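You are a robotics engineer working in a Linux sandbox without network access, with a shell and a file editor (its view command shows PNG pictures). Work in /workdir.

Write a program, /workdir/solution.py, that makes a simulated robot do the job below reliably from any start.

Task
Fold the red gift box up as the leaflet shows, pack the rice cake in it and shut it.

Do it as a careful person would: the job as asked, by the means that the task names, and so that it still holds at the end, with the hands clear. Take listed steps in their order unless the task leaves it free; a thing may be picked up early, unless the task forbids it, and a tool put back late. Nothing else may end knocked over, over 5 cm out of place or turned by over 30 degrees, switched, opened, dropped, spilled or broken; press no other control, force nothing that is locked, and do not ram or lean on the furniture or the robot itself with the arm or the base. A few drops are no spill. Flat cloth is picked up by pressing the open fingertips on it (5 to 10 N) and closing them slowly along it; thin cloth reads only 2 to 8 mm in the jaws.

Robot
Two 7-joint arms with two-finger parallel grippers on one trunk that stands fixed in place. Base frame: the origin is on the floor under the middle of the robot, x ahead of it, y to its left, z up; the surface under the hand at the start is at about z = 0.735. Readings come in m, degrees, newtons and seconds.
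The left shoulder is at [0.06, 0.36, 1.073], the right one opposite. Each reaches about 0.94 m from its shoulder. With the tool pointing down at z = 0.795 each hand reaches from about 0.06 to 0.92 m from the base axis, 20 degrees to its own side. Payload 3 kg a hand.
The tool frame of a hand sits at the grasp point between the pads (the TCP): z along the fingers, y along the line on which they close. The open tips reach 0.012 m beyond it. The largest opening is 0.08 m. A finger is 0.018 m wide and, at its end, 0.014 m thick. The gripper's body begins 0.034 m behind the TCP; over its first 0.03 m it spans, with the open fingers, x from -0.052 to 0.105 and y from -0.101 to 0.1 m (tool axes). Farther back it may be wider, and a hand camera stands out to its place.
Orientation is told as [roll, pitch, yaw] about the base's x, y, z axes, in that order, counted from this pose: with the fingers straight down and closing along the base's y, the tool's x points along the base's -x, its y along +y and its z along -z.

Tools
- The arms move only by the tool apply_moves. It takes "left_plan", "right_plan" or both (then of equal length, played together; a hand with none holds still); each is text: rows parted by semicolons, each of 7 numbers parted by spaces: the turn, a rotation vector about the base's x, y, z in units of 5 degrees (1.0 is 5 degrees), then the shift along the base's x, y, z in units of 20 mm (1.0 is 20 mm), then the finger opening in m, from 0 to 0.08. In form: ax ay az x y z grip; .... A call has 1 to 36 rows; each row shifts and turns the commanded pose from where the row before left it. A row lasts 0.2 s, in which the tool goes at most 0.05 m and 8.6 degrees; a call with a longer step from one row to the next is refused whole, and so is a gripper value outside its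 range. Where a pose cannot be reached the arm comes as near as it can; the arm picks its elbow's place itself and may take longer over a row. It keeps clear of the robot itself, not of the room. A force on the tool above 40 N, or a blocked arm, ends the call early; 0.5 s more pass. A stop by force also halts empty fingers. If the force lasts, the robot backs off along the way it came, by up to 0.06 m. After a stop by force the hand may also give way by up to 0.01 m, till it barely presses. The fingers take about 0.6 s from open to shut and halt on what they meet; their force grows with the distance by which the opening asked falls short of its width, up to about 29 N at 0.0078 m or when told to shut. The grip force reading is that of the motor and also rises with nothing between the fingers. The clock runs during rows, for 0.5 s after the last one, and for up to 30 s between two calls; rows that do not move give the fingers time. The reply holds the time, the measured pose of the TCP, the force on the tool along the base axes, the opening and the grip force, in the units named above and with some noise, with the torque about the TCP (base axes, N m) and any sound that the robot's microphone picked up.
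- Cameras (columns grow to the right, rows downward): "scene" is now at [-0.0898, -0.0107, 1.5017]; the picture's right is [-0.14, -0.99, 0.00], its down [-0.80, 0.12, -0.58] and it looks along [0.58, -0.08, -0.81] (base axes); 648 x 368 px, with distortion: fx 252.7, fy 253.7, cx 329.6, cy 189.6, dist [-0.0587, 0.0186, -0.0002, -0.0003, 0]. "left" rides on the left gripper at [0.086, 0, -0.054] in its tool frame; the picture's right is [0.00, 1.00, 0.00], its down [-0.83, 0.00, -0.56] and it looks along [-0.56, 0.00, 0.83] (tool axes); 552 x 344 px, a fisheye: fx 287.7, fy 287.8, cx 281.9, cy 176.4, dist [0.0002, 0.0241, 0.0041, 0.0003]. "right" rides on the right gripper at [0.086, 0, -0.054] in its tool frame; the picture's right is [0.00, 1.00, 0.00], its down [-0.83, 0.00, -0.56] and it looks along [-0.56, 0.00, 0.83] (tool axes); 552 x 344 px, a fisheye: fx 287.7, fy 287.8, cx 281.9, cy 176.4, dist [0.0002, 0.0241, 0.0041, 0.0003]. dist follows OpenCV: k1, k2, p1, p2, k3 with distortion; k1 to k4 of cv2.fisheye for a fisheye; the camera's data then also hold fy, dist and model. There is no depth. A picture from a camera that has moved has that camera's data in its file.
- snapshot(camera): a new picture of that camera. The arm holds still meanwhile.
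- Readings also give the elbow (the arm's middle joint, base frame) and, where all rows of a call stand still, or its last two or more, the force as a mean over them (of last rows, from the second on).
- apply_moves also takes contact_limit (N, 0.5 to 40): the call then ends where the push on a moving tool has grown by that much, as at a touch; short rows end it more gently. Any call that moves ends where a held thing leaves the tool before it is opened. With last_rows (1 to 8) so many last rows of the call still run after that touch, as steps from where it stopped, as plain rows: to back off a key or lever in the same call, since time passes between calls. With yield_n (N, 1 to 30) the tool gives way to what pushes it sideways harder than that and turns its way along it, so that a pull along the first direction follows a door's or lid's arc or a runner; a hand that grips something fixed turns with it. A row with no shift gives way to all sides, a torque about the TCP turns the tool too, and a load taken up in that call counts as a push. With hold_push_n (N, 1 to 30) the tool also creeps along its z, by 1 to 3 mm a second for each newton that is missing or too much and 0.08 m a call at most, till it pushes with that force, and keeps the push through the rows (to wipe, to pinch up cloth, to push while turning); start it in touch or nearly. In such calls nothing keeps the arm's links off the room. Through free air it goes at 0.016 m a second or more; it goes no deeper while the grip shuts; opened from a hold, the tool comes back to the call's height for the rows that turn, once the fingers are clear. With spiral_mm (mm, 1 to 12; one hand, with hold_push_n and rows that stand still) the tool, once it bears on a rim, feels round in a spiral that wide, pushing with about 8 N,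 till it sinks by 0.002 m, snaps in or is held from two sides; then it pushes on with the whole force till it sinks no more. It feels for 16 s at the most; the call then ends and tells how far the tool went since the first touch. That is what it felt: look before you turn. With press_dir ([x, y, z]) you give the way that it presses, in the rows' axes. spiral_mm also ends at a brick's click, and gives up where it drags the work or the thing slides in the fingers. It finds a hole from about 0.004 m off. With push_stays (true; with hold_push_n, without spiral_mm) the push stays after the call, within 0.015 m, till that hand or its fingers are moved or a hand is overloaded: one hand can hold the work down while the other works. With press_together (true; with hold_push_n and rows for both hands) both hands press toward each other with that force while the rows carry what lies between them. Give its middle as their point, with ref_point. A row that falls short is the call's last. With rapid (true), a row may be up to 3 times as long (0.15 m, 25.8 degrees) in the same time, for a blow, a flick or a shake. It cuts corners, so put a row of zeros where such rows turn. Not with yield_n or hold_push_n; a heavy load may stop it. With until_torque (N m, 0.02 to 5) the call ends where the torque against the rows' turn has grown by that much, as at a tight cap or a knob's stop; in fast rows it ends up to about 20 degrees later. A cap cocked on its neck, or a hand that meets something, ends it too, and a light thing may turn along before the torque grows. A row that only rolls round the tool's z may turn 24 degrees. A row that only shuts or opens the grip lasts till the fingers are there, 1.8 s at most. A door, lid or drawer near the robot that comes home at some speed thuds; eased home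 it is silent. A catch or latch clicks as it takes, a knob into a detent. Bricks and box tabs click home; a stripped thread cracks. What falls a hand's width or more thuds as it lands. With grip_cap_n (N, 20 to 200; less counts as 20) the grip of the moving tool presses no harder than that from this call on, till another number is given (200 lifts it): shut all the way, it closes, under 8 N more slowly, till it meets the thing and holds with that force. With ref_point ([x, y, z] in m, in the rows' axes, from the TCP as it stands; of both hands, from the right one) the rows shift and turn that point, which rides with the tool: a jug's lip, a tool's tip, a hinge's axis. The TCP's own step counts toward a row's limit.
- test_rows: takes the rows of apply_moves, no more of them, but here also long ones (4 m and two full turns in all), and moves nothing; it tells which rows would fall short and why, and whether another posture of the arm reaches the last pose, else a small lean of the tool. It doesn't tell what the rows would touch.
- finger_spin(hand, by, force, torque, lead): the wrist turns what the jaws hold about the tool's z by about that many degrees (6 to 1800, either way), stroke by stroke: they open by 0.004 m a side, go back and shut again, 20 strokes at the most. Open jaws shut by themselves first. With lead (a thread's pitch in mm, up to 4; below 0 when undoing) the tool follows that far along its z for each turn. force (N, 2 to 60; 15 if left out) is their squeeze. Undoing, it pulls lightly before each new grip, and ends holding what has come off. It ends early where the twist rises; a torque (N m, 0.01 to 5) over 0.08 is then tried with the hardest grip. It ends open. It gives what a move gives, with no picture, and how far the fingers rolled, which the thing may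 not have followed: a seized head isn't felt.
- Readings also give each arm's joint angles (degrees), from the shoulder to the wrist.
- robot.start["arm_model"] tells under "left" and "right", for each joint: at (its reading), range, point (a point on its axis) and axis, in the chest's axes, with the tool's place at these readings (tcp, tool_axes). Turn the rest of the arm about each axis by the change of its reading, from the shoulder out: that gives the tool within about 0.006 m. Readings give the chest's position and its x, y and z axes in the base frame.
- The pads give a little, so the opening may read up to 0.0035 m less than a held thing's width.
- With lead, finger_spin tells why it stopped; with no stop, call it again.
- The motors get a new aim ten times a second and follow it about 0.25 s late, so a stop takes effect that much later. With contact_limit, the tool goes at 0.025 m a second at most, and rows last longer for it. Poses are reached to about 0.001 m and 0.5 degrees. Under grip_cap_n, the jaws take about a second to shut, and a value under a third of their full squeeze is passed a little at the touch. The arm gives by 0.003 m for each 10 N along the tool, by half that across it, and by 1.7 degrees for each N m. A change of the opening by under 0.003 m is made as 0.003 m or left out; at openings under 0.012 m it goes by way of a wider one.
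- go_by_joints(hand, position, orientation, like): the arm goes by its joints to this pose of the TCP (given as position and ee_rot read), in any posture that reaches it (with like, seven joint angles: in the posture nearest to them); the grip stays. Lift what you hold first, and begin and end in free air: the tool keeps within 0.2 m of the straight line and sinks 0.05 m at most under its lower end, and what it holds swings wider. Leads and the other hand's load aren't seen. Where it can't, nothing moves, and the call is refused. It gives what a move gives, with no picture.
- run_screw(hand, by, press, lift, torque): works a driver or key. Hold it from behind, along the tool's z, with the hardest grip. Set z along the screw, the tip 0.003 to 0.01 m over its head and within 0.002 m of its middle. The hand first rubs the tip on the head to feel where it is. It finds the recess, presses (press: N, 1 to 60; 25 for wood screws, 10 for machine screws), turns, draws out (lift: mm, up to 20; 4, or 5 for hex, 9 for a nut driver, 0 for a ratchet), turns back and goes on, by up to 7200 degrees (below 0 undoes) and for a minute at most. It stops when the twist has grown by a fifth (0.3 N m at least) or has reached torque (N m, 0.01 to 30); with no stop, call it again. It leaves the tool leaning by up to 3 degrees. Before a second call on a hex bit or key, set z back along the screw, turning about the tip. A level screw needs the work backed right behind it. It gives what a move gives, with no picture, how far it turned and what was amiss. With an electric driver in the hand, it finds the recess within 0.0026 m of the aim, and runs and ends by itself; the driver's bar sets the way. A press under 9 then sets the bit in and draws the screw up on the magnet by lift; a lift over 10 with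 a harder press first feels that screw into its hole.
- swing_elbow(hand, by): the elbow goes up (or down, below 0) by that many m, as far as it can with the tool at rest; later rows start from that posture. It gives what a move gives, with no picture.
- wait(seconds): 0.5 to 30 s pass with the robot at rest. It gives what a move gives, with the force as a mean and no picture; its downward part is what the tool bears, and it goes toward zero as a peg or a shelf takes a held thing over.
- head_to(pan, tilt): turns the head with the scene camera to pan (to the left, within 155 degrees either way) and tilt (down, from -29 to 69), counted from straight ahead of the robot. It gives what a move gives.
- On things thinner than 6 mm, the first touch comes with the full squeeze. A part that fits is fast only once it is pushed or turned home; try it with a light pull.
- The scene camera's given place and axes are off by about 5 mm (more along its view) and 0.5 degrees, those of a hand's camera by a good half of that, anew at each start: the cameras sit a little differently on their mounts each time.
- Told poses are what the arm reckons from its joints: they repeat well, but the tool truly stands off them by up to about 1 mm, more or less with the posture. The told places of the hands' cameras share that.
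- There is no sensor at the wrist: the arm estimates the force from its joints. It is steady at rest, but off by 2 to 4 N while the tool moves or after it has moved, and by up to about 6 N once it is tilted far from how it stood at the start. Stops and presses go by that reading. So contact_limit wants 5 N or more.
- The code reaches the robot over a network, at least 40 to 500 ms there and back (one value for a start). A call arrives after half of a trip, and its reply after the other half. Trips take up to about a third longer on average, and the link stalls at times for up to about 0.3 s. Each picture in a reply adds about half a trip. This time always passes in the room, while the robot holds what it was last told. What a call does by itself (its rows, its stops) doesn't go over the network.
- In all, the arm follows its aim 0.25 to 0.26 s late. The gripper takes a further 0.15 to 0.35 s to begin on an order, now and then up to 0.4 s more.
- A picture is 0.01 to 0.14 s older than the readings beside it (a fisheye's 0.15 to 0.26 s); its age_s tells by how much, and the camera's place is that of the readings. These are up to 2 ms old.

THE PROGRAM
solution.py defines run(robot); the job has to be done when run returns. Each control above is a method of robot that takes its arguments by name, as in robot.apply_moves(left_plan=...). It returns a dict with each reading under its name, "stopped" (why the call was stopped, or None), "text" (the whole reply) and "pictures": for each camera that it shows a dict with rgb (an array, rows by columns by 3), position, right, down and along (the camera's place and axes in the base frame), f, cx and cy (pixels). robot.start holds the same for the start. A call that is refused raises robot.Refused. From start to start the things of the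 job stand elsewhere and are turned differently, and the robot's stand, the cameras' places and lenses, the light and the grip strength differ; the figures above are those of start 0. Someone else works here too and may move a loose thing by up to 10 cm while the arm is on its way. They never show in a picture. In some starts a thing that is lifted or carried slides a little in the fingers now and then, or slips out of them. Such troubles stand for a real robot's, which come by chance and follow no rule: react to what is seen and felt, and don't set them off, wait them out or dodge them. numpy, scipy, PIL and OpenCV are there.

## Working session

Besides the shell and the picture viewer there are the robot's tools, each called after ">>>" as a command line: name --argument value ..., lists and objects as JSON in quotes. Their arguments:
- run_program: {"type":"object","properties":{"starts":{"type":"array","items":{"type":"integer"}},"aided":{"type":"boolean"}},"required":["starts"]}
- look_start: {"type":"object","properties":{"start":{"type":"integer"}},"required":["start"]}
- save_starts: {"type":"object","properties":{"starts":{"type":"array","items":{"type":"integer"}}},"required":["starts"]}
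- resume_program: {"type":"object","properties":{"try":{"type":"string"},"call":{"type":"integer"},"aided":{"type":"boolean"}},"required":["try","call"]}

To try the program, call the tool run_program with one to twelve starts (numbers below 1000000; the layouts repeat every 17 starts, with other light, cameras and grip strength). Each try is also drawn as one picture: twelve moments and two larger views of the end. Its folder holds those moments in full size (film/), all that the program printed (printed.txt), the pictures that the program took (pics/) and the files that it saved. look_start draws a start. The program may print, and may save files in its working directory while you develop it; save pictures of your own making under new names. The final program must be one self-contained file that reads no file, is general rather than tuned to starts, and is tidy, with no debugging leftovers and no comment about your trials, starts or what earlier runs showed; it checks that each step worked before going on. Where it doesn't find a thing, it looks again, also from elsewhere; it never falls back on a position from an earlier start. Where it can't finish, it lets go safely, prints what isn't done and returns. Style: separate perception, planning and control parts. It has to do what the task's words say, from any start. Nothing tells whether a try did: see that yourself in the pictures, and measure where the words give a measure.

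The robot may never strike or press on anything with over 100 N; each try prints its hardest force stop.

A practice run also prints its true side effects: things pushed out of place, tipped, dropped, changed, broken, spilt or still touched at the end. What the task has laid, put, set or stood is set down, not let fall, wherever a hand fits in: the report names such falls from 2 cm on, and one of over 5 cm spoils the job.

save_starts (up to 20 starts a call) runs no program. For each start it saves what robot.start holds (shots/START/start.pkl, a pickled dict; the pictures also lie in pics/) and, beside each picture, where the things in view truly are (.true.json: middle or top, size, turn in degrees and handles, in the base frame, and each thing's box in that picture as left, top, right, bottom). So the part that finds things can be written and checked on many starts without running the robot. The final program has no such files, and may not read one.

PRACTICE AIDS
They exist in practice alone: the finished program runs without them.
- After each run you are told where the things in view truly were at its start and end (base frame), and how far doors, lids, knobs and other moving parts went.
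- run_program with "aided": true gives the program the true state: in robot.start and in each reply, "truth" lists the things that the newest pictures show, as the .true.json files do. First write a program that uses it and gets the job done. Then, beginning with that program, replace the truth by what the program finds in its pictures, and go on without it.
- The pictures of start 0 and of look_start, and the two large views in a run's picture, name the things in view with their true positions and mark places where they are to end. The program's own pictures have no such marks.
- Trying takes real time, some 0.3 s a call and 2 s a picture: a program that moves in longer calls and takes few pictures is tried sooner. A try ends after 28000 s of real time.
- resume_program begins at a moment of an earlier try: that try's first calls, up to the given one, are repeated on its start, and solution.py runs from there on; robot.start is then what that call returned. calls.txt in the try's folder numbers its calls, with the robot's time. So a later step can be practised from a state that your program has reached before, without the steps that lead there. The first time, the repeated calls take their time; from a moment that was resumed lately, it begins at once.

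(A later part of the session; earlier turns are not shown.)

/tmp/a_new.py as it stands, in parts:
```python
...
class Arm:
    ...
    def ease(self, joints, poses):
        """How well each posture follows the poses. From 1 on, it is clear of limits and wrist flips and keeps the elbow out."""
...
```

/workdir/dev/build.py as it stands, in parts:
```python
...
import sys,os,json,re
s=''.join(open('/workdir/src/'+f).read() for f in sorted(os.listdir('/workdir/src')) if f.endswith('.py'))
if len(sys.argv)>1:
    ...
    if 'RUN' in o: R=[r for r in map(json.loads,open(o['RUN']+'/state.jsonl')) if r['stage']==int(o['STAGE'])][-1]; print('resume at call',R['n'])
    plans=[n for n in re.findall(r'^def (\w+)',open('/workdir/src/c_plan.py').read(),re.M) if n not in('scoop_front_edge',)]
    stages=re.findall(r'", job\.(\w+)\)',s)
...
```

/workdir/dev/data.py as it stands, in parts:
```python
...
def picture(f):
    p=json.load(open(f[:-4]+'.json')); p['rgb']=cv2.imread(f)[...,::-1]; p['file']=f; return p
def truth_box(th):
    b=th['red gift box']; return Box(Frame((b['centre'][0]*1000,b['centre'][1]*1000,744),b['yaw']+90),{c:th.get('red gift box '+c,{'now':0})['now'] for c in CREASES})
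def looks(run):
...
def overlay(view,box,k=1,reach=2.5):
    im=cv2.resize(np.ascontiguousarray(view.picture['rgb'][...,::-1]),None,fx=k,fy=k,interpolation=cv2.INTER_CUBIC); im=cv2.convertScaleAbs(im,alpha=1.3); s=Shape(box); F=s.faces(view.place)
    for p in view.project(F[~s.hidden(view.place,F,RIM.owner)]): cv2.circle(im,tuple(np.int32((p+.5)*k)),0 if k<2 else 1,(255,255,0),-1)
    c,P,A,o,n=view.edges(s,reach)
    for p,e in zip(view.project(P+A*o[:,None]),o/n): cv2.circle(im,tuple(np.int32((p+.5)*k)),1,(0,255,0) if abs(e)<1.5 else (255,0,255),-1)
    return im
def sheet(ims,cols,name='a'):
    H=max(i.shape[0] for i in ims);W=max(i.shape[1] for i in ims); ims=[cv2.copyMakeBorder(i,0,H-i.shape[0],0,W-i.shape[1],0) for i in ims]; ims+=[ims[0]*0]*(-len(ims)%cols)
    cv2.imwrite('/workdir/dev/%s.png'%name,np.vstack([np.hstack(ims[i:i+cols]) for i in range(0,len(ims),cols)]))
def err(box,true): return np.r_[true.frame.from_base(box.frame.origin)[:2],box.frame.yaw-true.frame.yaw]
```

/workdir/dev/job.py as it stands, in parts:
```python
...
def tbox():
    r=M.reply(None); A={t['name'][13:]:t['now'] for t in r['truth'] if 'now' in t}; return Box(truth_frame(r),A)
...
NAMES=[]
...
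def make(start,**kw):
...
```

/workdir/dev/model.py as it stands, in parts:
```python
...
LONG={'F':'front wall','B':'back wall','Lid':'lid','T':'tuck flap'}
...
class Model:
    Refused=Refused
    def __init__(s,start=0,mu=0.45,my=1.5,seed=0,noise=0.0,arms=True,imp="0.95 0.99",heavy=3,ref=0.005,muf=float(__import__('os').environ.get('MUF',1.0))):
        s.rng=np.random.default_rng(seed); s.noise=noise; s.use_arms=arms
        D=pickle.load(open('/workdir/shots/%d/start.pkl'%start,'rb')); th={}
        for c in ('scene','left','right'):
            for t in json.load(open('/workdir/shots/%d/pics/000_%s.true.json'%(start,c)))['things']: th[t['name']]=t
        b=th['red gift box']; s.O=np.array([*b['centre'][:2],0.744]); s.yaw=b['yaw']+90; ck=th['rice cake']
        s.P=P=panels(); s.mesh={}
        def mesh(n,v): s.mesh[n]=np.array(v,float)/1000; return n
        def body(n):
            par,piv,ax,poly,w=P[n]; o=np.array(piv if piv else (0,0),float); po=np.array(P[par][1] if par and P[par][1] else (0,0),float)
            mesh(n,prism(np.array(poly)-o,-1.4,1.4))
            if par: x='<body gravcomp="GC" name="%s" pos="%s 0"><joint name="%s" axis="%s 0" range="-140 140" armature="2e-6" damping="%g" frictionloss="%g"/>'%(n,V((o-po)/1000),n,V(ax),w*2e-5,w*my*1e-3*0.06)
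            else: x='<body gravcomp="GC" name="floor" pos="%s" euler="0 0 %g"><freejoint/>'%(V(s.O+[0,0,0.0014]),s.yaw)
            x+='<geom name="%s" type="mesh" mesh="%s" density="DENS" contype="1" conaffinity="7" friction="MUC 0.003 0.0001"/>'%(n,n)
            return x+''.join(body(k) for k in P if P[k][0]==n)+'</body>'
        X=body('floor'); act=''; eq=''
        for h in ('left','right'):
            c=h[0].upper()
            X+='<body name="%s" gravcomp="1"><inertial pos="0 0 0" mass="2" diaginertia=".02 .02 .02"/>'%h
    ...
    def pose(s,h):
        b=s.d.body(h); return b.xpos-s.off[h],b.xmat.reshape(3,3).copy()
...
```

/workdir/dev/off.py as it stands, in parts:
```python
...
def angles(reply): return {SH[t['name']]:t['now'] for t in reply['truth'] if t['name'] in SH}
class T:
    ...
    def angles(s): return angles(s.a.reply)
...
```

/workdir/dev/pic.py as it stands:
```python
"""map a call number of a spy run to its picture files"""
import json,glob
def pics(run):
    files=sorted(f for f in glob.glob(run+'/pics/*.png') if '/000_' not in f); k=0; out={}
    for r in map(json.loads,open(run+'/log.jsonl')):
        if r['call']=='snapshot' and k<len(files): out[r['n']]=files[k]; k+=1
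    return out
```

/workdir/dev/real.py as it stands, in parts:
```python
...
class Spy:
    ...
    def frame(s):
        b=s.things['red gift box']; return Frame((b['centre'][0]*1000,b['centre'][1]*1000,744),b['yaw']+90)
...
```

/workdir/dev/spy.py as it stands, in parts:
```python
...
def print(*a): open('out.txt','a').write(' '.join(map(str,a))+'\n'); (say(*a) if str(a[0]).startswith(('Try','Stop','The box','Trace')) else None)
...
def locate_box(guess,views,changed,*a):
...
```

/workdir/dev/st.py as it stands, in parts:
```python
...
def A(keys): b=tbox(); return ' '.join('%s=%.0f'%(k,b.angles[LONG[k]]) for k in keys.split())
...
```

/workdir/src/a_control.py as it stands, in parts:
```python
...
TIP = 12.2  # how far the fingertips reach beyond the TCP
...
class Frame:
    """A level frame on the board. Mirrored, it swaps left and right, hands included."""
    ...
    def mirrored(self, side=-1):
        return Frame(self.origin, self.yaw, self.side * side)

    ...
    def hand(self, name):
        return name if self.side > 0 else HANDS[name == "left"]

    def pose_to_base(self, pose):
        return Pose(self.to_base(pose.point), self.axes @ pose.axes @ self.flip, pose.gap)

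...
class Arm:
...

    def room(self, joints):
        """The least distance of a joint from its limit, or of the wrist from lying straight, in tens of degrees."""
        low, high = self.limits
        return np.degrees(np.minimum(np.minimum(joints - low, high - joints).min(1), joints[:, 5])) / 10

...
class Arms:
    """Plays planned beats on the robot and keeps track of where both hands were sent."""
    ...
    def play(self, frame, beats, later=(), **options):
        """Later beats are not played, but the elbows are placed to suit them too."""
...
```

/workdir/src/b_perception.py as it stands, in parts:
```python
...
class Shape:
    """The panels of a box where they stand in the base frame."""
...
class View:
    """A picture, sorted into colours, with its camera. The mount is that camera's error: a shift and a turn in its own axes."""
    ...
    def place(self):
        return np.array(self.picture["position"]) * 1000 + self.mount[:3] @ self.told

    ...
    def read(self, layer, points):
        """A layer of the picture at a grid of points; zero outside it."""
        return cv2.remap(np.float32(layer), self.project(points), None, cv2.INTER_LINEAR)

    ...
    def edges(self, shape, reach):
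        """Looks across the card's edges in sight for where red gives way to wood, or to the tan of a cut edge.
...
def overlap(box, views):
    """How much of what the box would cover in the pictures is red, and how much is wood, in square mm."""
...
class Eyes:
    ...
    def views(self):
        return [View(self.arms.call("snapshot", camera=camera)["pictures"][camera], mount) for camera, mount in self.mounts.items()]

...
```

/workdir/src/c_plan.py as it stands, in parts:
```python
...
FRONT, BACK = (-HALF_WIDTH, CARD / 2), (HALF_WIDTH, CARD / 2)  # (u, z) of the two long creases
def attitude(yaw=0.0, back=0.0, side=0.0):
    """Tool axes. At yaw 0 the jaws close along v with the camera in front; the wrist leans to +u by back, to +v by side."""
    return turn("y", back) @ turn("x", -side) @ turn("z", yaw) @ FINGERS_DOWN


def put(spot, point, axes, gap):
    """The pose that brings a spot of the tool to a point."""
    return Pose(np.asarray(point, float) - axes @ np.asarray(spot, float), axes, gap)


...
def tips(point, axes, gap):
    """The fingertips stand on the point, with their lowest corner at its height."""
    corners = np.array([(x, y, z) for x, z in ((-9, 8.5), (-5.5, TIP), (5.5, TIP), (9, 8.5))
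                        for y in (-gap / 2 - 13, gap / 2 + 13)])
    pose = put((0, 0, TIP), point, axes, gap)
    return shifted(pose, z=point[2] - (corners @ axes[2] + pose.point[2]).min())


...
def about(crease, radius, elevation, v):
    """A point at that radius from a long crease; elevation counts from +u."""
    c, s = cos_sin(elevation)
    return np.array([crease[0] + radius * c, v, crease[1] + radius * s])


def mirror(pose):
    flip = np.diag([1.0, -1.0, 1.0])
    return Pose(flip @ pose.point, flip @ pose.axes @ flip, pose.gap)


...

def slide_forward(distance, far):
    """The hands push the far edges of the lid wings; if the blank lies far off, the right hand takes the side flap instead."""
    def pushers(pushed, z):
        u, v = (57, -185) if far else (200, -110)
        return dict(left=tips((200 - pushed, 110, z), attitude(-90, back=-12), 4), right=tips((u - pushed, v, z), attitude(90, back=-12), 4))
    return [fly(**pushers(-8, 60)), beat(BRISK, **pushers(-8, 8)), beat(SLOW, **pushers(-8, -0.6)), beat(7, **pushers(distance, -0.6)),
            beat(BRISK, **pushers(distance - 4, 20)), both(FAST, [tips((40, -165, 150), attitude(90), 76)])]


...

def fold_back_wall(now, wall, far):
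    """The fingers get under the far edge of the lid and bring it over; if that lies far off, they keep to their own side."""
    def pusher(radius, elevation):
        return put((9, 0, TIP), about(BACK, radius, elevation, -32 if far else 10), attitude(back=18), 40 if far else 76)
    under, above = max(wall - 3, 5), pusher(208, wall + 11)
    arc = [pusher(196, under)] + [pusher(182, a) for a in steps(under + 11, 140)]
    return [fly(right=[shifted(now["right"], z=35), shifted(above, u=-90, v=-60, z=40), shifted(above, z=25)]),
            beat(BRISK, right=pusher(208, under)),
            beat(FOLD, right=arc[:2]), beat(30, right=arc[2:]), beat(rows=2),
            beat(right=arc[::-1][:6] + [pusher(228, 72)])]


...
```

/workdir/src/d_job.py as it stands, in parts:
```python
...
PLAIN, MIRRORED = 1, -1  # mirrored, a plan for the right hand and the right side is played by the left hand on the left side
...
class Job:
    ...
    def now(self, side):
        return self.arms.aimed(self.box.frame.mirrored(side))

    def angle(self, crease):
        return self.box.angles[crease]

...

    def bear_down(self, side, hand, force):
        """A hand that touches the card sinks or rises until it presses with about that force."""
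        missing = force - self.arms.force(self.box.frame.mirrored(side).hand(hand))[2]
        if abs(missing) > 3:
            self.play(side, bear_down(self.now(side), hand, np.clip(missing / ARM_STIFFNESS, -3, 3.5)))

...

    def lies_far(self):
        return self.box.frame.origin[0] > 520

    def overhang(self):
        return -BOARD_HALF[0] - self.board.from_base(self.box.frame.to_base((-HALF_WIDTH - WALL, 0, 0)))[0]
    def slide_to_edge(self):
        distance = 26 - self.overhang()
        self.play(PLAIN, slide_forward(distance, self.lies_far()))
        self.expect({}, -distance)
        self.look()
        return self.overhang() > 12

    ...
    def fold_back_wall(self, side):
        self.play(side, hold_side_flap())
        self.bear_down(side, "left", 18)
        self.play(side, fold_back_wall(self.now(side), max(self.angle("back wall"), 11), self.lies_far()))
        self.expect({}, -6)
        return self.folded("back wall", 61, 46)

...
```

```bash
cd /workdir; python3 - <<'EOF'
s=open('dev/model.py').read()
s=s.replace("muf=float(__import__('os').environ.get('MUF',1.0))):","muf=float(__import__('os').environ.get('MUF',1.0)),place=None):")
s=s.replace("""ck=th['rice cake']
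        s.P=P""","""ck=th['rice cake']
        if place:
            rel=Rot.from_euler('z',-s.yaw,degrees=True).apply(np.array(ck['centre'])-s.O); dy=place[2]-s.yaw; s.O=np.array([place[0]/1000,place[1]/1000,0.744]); s.yaw=place[2]
            if len(place)>3: rel[:2]=np.array(place[3:5])/1000; ck['yaw']=place[5]-dy
            ck={**ck,'centre':list(s.O+Rot.from_euler('z',s.yaw,degrees=True).apply(rel)),'yaw':ck['yaw']+dy}
        s.P=P""")
open('dev/model.py','w').write(s)
EOF
cat > dev/t4.py <<'EOF'
"""t4.py STAGES place...: first stages with the blank at x,y,yaw[,cake u,v,yaw]"""
exec(open('/workdir/dev/st.py').read())
Q={}; play1=Arms.play
def play2(s,f,b,*a,**k):
    global NOW; NOW='+'.join(NAMES); return play1(s,f,b,*a,**k)
Arms.play=play2; NOW=''
for p in [eval(a) for a in sys.argv[2:] if a!='-v']:
    j=Job(make(p,seed=p) if isinstance(p,int) else make(9,seed=1,place=p)); Q={}; t0=M.track
    def tk():
        t0()
        for h in HANDS:
            q=np.degrees(M.q[h][3])
            if q>165 or q<45: Q[NOW+':'+h[0]]=round(max(Q.get(NOW+':'+h[0],0),q) if q>100 else min(Q.get(NOW+':'+h[0],99),q))
    M.track=tk
    try:
        for st in (j.make_room,j.fold_long_walls,j.fold_ears_and_flaps,j.fold_double_walls,j.open_lid,j.pack_cake,j.fold_lid_flaps,j.shut_lid)[:int(sys.argv[1])]: st()
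    except (GiveUp,Trouble) as e: print(e)
    print(p,A('F B Lid T'),tbox().frame.origin[:2],Q,FLAGS,flush=True)
EOF
export OMP_NUM_THREADS=1 OPENBLAS_NUM_THREADS=1; (python3 dev/t4.py 2 15 2 350,-200,0 350,-10,0 360,-240,4 490,-230,-4 500,0,4 > /tmp/a.txt 2>&1 &); python3 dev/t4.py 2 617,-150,47 640,-80,47 560,-120,30 560,-100,-30 600,-60,-45 480,-120,15 480,-120,-15; sleep 5; cat /tmp/a.txt
```

```text
(617, -150, 47) F=65 B=63 Lid=3 T=-0 [500. -45.] {} []
(640, -80, 47) F=65 B=63 Lid=3 T=-0 [657. -62.] {} []
(560, -120, 30) F=65 B=63 Lid=3 T=-0 [495. -40.] {} []
(560, -100, -30) F=65 B=63 Lid=3 T=-0 [ 470. -215.] {'slide_forward:l': 32} ['slide_forward:!reachl=32']
(600, -60, -45) F=65 B=63 Lid=3 T=-0 [ 485. -165.] {'survey:l': 29, 'slide_forward:l': 6, 'touch_blank:l': 6, 'bear_down:l': 6, 'scoop_front_edge+ease_back_crease:l': 6, 'leave_front_edge:l': 6, 'scoop_front_edge+fold_front_wall:l': 6, 'hold_side_flap:l': 6, 'fold_back_wall:l': 6, 'take_front_wall:l': 6, 'carry:l': 6} ['survey:!reachl=3', 'slide_forward:!q2l=1 !q4l=1 !reachl=347', 'touch_blank:!q2l=1 !reachl=348', 'bear_down:!q2l=1 !reachl=348', 'scoop_front_edge+ease_back_crease:!q2l=1 !reachl=611', 'touch_blank:!q2l=1 !reachl=568', 'bear_down:!q2l=1 !reachl=569', 'leave_front_edge:!q2l=1 !reachl=584', 'scoop_front_edge+fold_front_wall:!q2l=1 !reachl=600', 'hold_side_flap:!q2l=1 !reachl=513', 'bear_down:!q2l=1 !reachl=163', 'fold_back_wall:!q2l=1 !reachl=160', 'take_front_wall:!q2l=1 !reachl=542', 'carry:!q2l=1 !reachl=598']
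(480, -120, 15) F=65 B=62 Lid=3 T=-0 [ 465. -200.] {} []
(480, -120, -15) F=65 B=63 Lid=3 T=-0 [ 455. -160.] {} []
15 F=65 B=62 Lid=3 T=-0 [ 435. -220.] {'take_front_wall:r': 166} []
2 F=65 B=62 Lid=3 T=-0 [ 440. -160.] {'hold_side_flap:l': 167} []
(350, -200, 0) F=65 B=62 Lid=3 T=-0 [ 415. -160.] {'fold_back_wall:r': 168, 'take_front_wall:r': 168} []
(350, -10, 0) F=65 B=62 Lid=3 T=-0 [ 420. -160.] {'hold_side_flap:l': 171, 'take_front_wall:l': 169} []
(360, -240, 4) F=65 B=62 Lid=3 T=-0 [ 425. -170.] {'fold_back_wall:r': 170} []
(490, -230, -4) F=65 B=63 Lid=3 T=-0 [ 455. -215.] {} []
(500, 0, 4) F=65 B=62 Lid=3 T=-0 [ 460. -160.] {'fold_back_wall:r': 6, 'take_front_wall:r': 6, 'carry:r': 6} ['fold_back_wall:!arms=-55 !q2r=1 !q4r=1 !reachr=441', 'take_front_wall:!q2r=1 !reachr=533', 'carry:!q2r=1 !reachr=549']
```

```bash
cd /workdir; cat > dev/ed.py <<'EOF'
def sub(f,a,b):
    f={'a':'a_control.py','b':'b_perception.py','c':'c_plan.py','d':'d_job.py'}[f]
    s=open('/workdir/src/'+f).read(); assert s.count(a)==1,(f,a,s.count(a)); open('/workdir/src/'+f,'w').write(s.replace(a,b))
EOF
python3 - <<'EOF'
exec(open('/workdir/dev/ed.py').read())
sub('c','''def slide_forward(distance, far):
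    """The hands push the far edges of the lid wings; if the blank lies far off, the right hand takes the side flap instead."""
    def pushers(pushed, z):
        u, v = (57, -185) if far else (200, -110)
        return dict(left=tips((200 - pushed, 110, z), attitude(-90, back=-12), 4), right=tips((u - pushed, v, z), attitude(90, back=-12), 4))
''','''WING_EDGE, FLAP_EDGE = (200, 110), (57, 185)


def slide_forward(distance, left, right):
    """Each hand pushes the far edge of the lid wing or of the side flap on its side."""
    def pusher(edge, pushed, z):
        return tips((edge[0] - pushed, -edge[1], z), attitude(90, back=-12), 4)

    def pushers(pushed, z):
        return dict(left=mirror(pusher(left, pushed, z)), right=pusher(right, pushed, z))
''')
sub('c','''def fold_back_wall(now, wall, far):
    """The fingers get under the far edge of the lid and bring it over; if that lies far off, they keep to their own side."""
    def pusher(radius, elevation):
        return put((9, 0, TIP), about(BACK, radius, elevation, -32 if far else 10), attitude(back=18), 40 if far else 76)
''','''def fold_back_wall(now, wall, v, gap):
    """The fingers get under the far edge of the lid and bring it over."""
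    def pusher(radius, elevation):
        return put((9, 0, TIP), about(BACK, radius, elevation, v), attitude(back=18), gap)
''')
sub('d','''    def lies_far(self):
        return self.box.frame.origin[0] > 520

''','')
sub('d','''slide_forward(distance, self.lies_far()))''','''self.within_reach(PLAIN, [slide_forward(distance, *edges) for edges in ((WING_EDGE, WING_EDGE), (WING_EDGE, FLAP_EDGE), (FLAP_EDGE, WING_EDGE))]))''')
sub('d','''        self.play(side, fold_back_wall(self.now(side), max(self.angle("back wall"), 11), self.lies_far()))
''','''        wall = max(self.angle("back wall"), 11)
        self.play(side, self.within_reach(side, [fold_back_wall(self.now(side), wall, *jaws) for jaws in ((10, 76), (-32, 40))]))
''')
sub('d','''    def bear_down(self, side, hand, force):''','''    def within_reach(self, side, plans):
        """The first of the plans that stretches neither arm, else the one that stretches them least."""
        frame = self.box.frame.mirrored(side)

        def stretch(plan):
            return max(self.arms.arm[frame.hand(hand)].stretch(frame.pose_to_base(pose)) for each in plan for hand, way in each.ways.items() for pose in way)
        return min(plans, key=lambda plan: max(stretch(plan), 1))

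    def bear_down(self, side, hand, force):''')
sub('a','''    def room(self, joints):''','''    def stretch(self, pose):
        """How far the wrist is from the shoulder, as a share of what the arm reaches with ease."""
        return np.linalg.norm(pose.point - 220 * pose.axes[:, 2] - self.points[0]) / 770

    def room(self, joints):''')
EOF
export OMP_NUM_THREADS=1 OPENBLAS_NUM_THREADS=1; (python3 dev/t4.py 2 7 16 500,0,4 490,-230,-4 > /tmp/a.txt 2>&1 &); python3 dev/t4.py 2 560,-100,-30 600,-60,-45 480,-20,0 5; sleep 3; cat /tmp/a.txt | cut -c1-400
```

```text
(560, -100, -30) F=65 B=63 Lid=3 T=-0 [ 470. -215.] {} []
(600, -60, -45) F=65 B=63 Lid=3 T=-0 [ 485. -165.] {'survey:l': 29} ['survey:!reachl=3']
(480, -20, 0) F=65 B=62 Lid=3 T=-0 [ 455. -160.] {} []
5 F=65 B=62 Lid=3 T=-0 [ 455. -160.] {} []
7 F=65 B=63 Lid=3 T=-0 [540. -40.] {} []
16 F=65 B=62 Lid=3 T=-0 [ 455. -160.] {} []
(500, 0, 4) F=65 B=62 Lid=3 T=-0 [ 460. -160.] {'fold_back_wall+fold_back_wall:r': 41} []
(490, -230, -4) F=65 B=63 Lid=3 T=-0 [ 455. -215.] {} []
```

```bash
cd /workdir; cat > dev/v7.py <<'EOF'
"""all box looks of spy runs.  L=load_looks(glob) ; each: run,n,label,guess,changed,got,true,fresh,views()"""
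exec(open('/workdir/dev/off.py').read()); exec(open('/workdir/dev/data.py').read()); exec(open('/workdir/dev/pic.py').read())
from types import SimpleNamespace as NS
S2={v:k for k,v in LONG.items()}
def tobox(b): return b and Box(Frame(*b[0]),b[1])
def load_looks(pattern,what='box'):
    out=[]
    for run in sorted(glob.glob('/workdir/runs/'+pattern)):
        if not os.path.exists(run+'/looks.jsonl'): continue
        P=pics(run); T={}; th={}; when={}; R={}
        for r in map(json.loads,open(run+'/log.jsonl')):
            for t in r.get('truth',[]): th[t['name']]=t; when[t['name']]=r['n']
            T[r['n']]=(dict(th),{k for k,n in when.items() if n>r['n']-3}); R[r['n']]=r
        lab={}; last=''
        for l in open(run+'/out.txt'):
            w=l.split()
            if w and w[0].isdigit(): last=w[1]
            elif len(w)>1 and w[0] in('look','cake','held') : lab[int(w[1])]=last
        for k in map(json.loads,open(run+'/looks.jsonl')):
            if k['what']!=what or k['n'] not in P: continue
            n=k['n']; th,fr=T[n]; x=NS(run=run,s=run.split('start')[1],n=n,label=lab.get(n,''),raw=k,th=th,reply=R[n],files=[P[i] for i in (n-2,n-1,n)],mounts=k['mounts'])
            x.true=truth_box(th) if th else None; x.fresh={c for c in CREASES if 'red gift box '+c in fr}
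            if what=='box': x.guess=tobox(k['guess']); x.changed=k['changed']; x.got=tobox(k['got'])
            x.views=lambda x=x:[View(picture(f),np.array(x.mounts[f[:-4].split('_')[-1]])) for f in x.files]
            out.append(x)
    return out
def errs(x,b,lim=(5,12)):
    if not b: return 'None',True
    e=err(b,x.true); w={c:b.angles[c]-x.true.angles[c] for c in CREASES if c in x.fresh and abs(b.angles[c]-x.true.angles[c])>lim[S2[c] not in('F','B','Lid')]}
    return '%s %s'%(e,' '.join('%s%+.0f'%(S2[c],d) for c,d in w.items())),bool(np.abs(e*[1,1,1.5]).max()>3.2 or any(c in x.changed or S2[c] in('F','B','Lid') for c in w))
if __name__=='__main__' and len(sys.argv)>1 and sys.argv[1]=='list':
    L=load_looks(sys.argv[2]); print(len(L))
    for x in L:
        t,bad=errs(x,x.got)
        if bad: print(x.s,x.n,x.label[:22],[S2[c] for c in x.changed],'got',t,'| guess',errs(x,x.guess)[0])
EOF
python3 dev/v7.py list '036*'
```

```text
272
0 50 draw_back ['F', 'B', 'Lid'] got [-0.  1.  0.] F+24 B-14 | guess [-3. -1.  1.] B-13
0 58 draw_back ['F', 'B', 'Lid'] got [-0.  1.  0.] F+24 B-14 | guess [-1. -1.  0.] 
10 182 set_lid~ ['Lid'] got None | guess [-2.  0. -0.] 
10 217 park~ ['Lid'] got [ 0. -1. -0.] Lid+47 T+39 | guess [-12.  -5.   6.] Lid+44 T+42
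11 40 carry [] got [ 0. -1.  1.] F-10 | guess [ 1. -1.  0.] 
12 81 swing_lid~ ['B'] got [3. 2. 0.]  | guess [ 0. -0.  0.] 
12 205 park~ ['Lid'] got [ 1. -1. -1.] Lid+48 T+38 lt-16 | guess [-11.  -2.   4.] Lid+44 T+39
12 213 park~ ['Lid'] got None | guess [ 4. -1.  1.] 
13 28 fold_front_wall ['F'] got [1. 3. 0.]  | guess [-1.  2.  1.] 
13 49 fold_ear ['rfe'] got [1. 0. 1.] F+7 | guess [3. 2. 0.] 
13 58 let_go_front [] got [1. 3. 0.]  | guess [2. 2. 0.] 
13 88 park ['B', 'F', 'ro'] got [1. 4. 0.]  | guess [1. 3. 2.] 
13 98 leave_side [] got [1. 3. 0.]  | guess [-1. -0.  0.] 
14 40 carry [] got [ 3. -4.  0.]  | guess [ 1. -1.  0.] 
14 48 fold_ear ['rfe'] got [-1.  4.  0.]  | guess [-0.  0.  0.] 
14 66 fold_ear~ ['lbe'] got [ 0. -1. -0.] B+6 | guess [ 2.  0. -1.] B+5
15 24 draw_back ['F', 'B', 'Lid'] got [-1. -2.  1.] F+8 | guess [ 1. -2.  1.] F+6
15 29 draw_back ['F', 'B', 'Lid'] got [-1. -1.  0.] F+9 | guess [1. 0. 0.] 
2 44 carry [] got [ 4. -2.  0.]  | guess [ 1. -1.  0.] 
2 52 fold_ear ['rfe'] got [0. 1. 1.] B+12 | guess [0. 1. 0.] 
2 66 fold_ear~ ['lfe'] got [-2. -1. -0.] B+7 | guess [ 0.  0. -0.] 
2 200 park~ ['Lid'] got None | guess [ 2. -2. -1.] 
4 37 fold_back_wall ['B'] got [ 2. -0.  0.] F-6 | guess [-1.  0.  1.] 
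4 43 carry [] got [ 0. -1.  0.] F-7 | guess [ 0.  0. -1.] B+12
4 52 fold_ear ['rfe'] got [1. 1. 0.] B+8 | guess [3. 0. 0.] 
4 67 fold_ear~ ['lfe'] got [-0. -1. -0.] B+8 | guess [ 1.  0. -0.] F+6
7 58 draw_back ['F', 'B', 'Lid'] got [ 0.  0. -1.] F+8 | guess [-2. -1. -0.] 
7 67 draw_back ['F', 'B', 'Lid'] got [ 1.  1. -1.] F+8 | guess [-1.  2.  0.] 
9 202 park~ ['Lid'] got None | guess [ 1. -2. -2.] 
```

```bash
cd /workdir; cat > dev/v8.py <<'EOF'
"""v8.py pattern start:n ... : pictures with the truth (top) and optional fit"""
_a=__import__('sys').argv[1:]; __import__('sys').argv[1:]=[]
exec(open('/workdir/dev/v7.py').read())
L=load_looks(_a[0]); ims=[]
for a in _a[1:]:
    s,n,*o=a.split(':'); x=[x for x in L if x.s==s and x.n==int(n)][0]; V=x.views()
    b=x.true if not o else x.got if o[0]=='g' else locate_box(x.guess,V,x.changed)
    ims+=[overlay(v,b) if o!=['p'] else cv2.convertScaleAbs(np.ascontiguousarray(v.picture['rgb'][...,::-1]),alpha=1.3) for v in V]
    print(a,x.label,[ (len(v.edges(Shape(b),2.5)[0]),overlap(b,[v])) for v in V] if b else None)
sheet(ims,3)
EOF
python3 dev/v8.py '036*' 2:200 10:217 10:182 9:202
```

```text
2:200 park~ [(93, array([11457.,  5210.])), (111, array([3019.,  719.])), (90, array([2904.,  793.]))]
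10:217 park~ [(107, array([11451.,  3886.])), (42, array([3566.,  713.])), (80, array([3630.,  476.]))]
10:182 set_lid~ [(95, array([22541.,  3997.])), (86, array([4660.,  527.])), (51, array([9228., 7147.]))]
9:202 park~ [(108, array([11872.,  4579.])), (117, array([3025.,  691.])), (121, array([3094.,  609.]))]
```

View /workdir/dev/a.png

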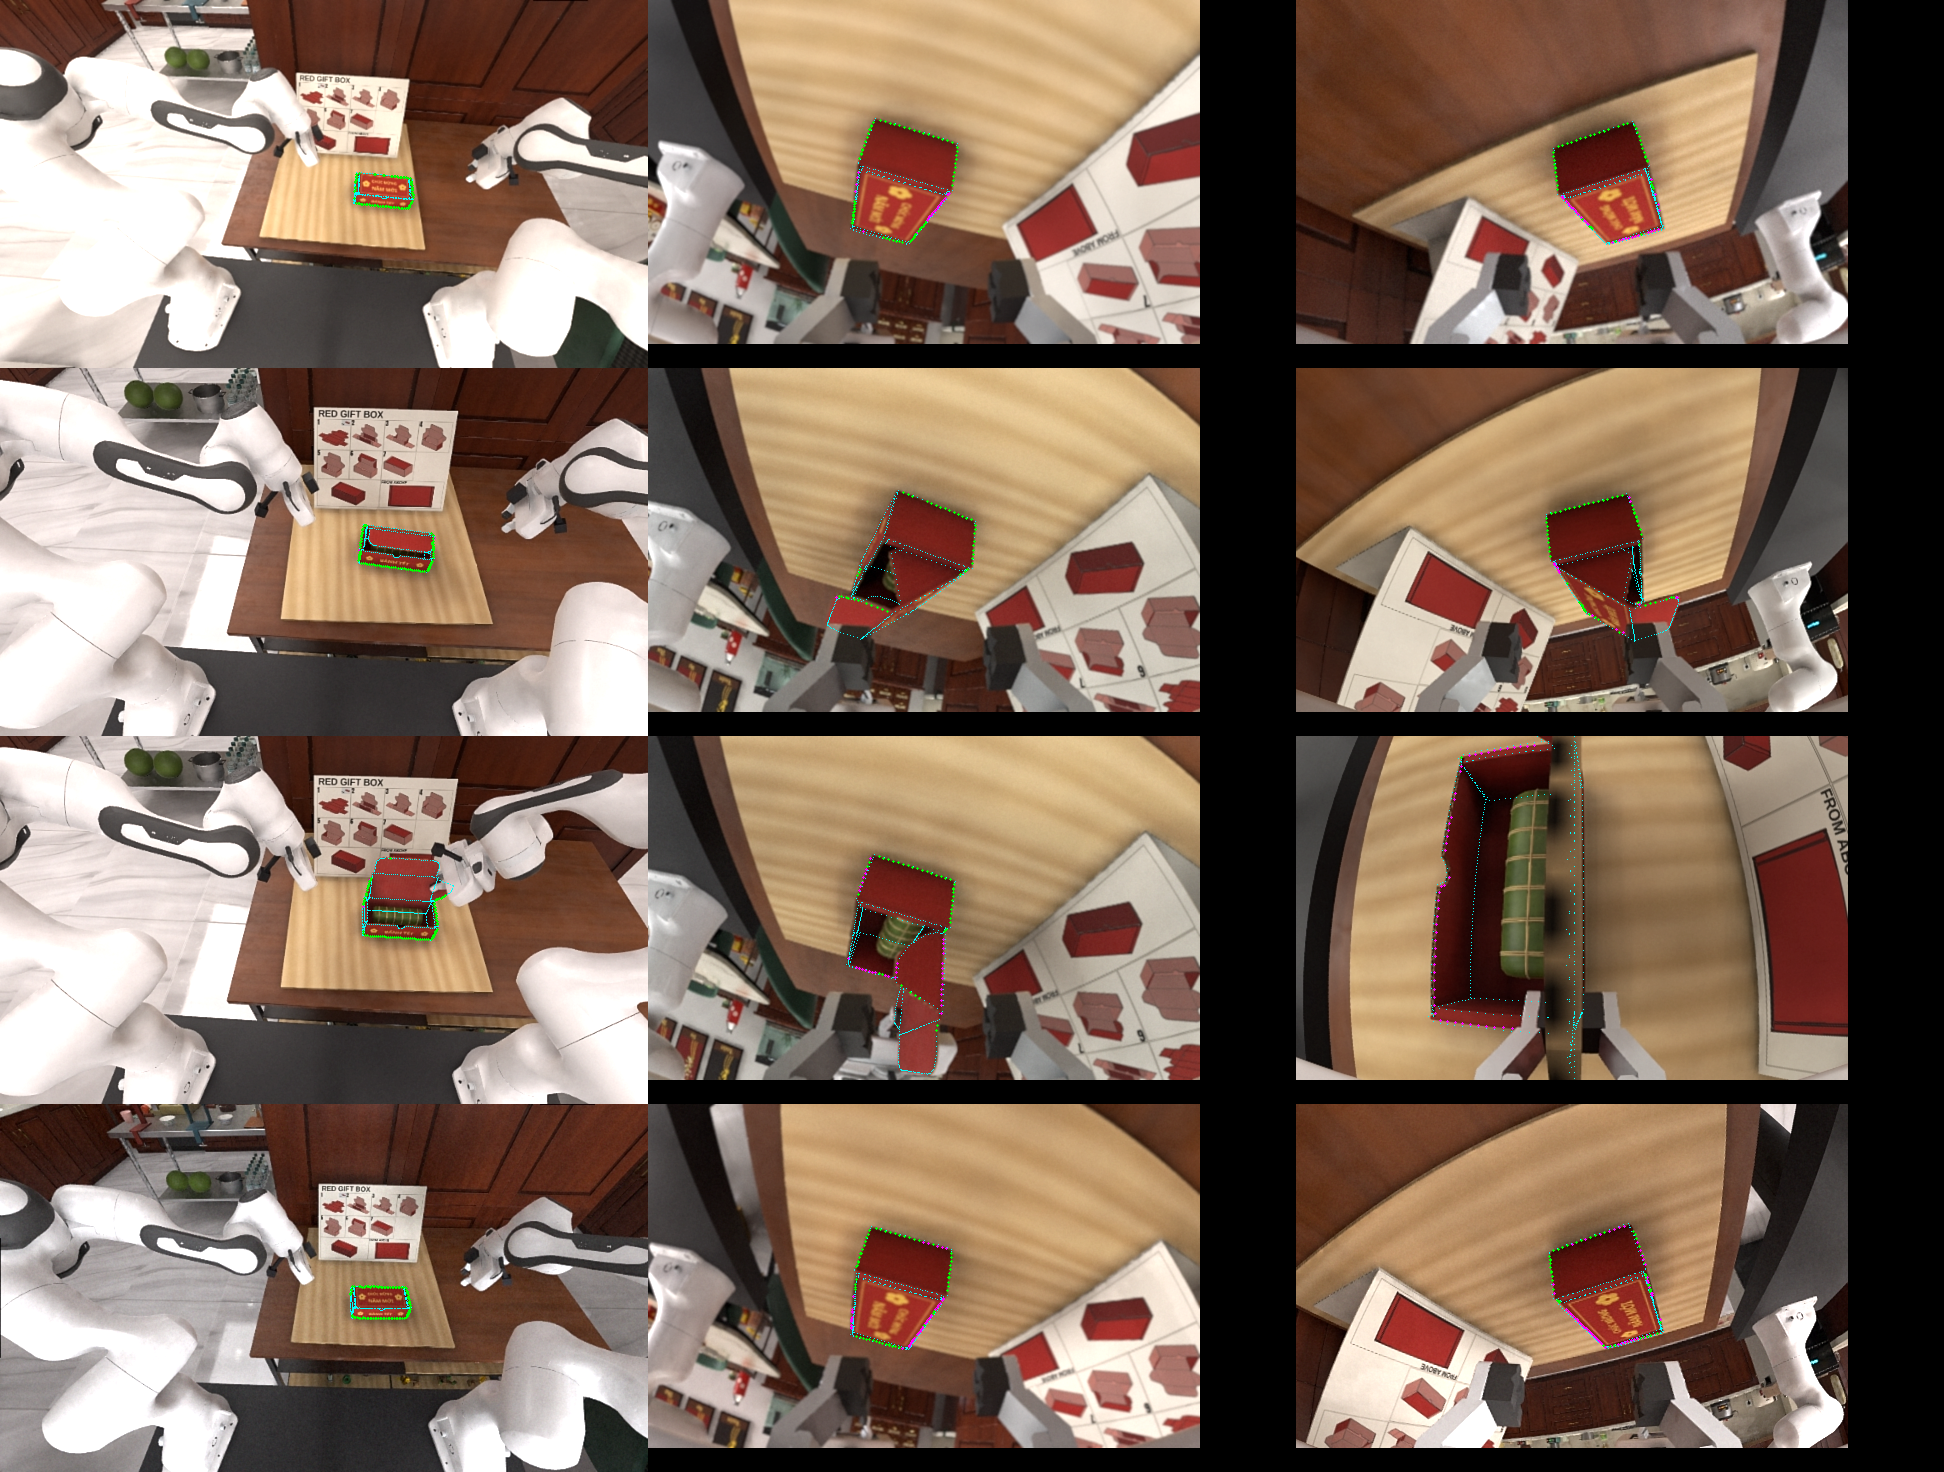

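```bash
cd /workdir; python3 dev/v8.py '036*' 11:40 2:44 14:48 2:52
```

```text
11:40 carry [(93, array([28595.,  2156.])), (21, array([13888.,   162.])), (49, array([35162.,   326.]))]
2:44 carry [(74, array([31367.,  1300.])), (15, array([13090.,   710.])), (21, array([34818.,    78.]))]
14:48 fold_ear [(36, array([22341.,   771.])), (17, array([13138.,   579.])), (56, array([18844.,   453.]))]
2:52 fold_ear [(35, array([23978.,  1037.])), (6, array([13050.,   660.])), (38, array([19161.,   626.]))]
```

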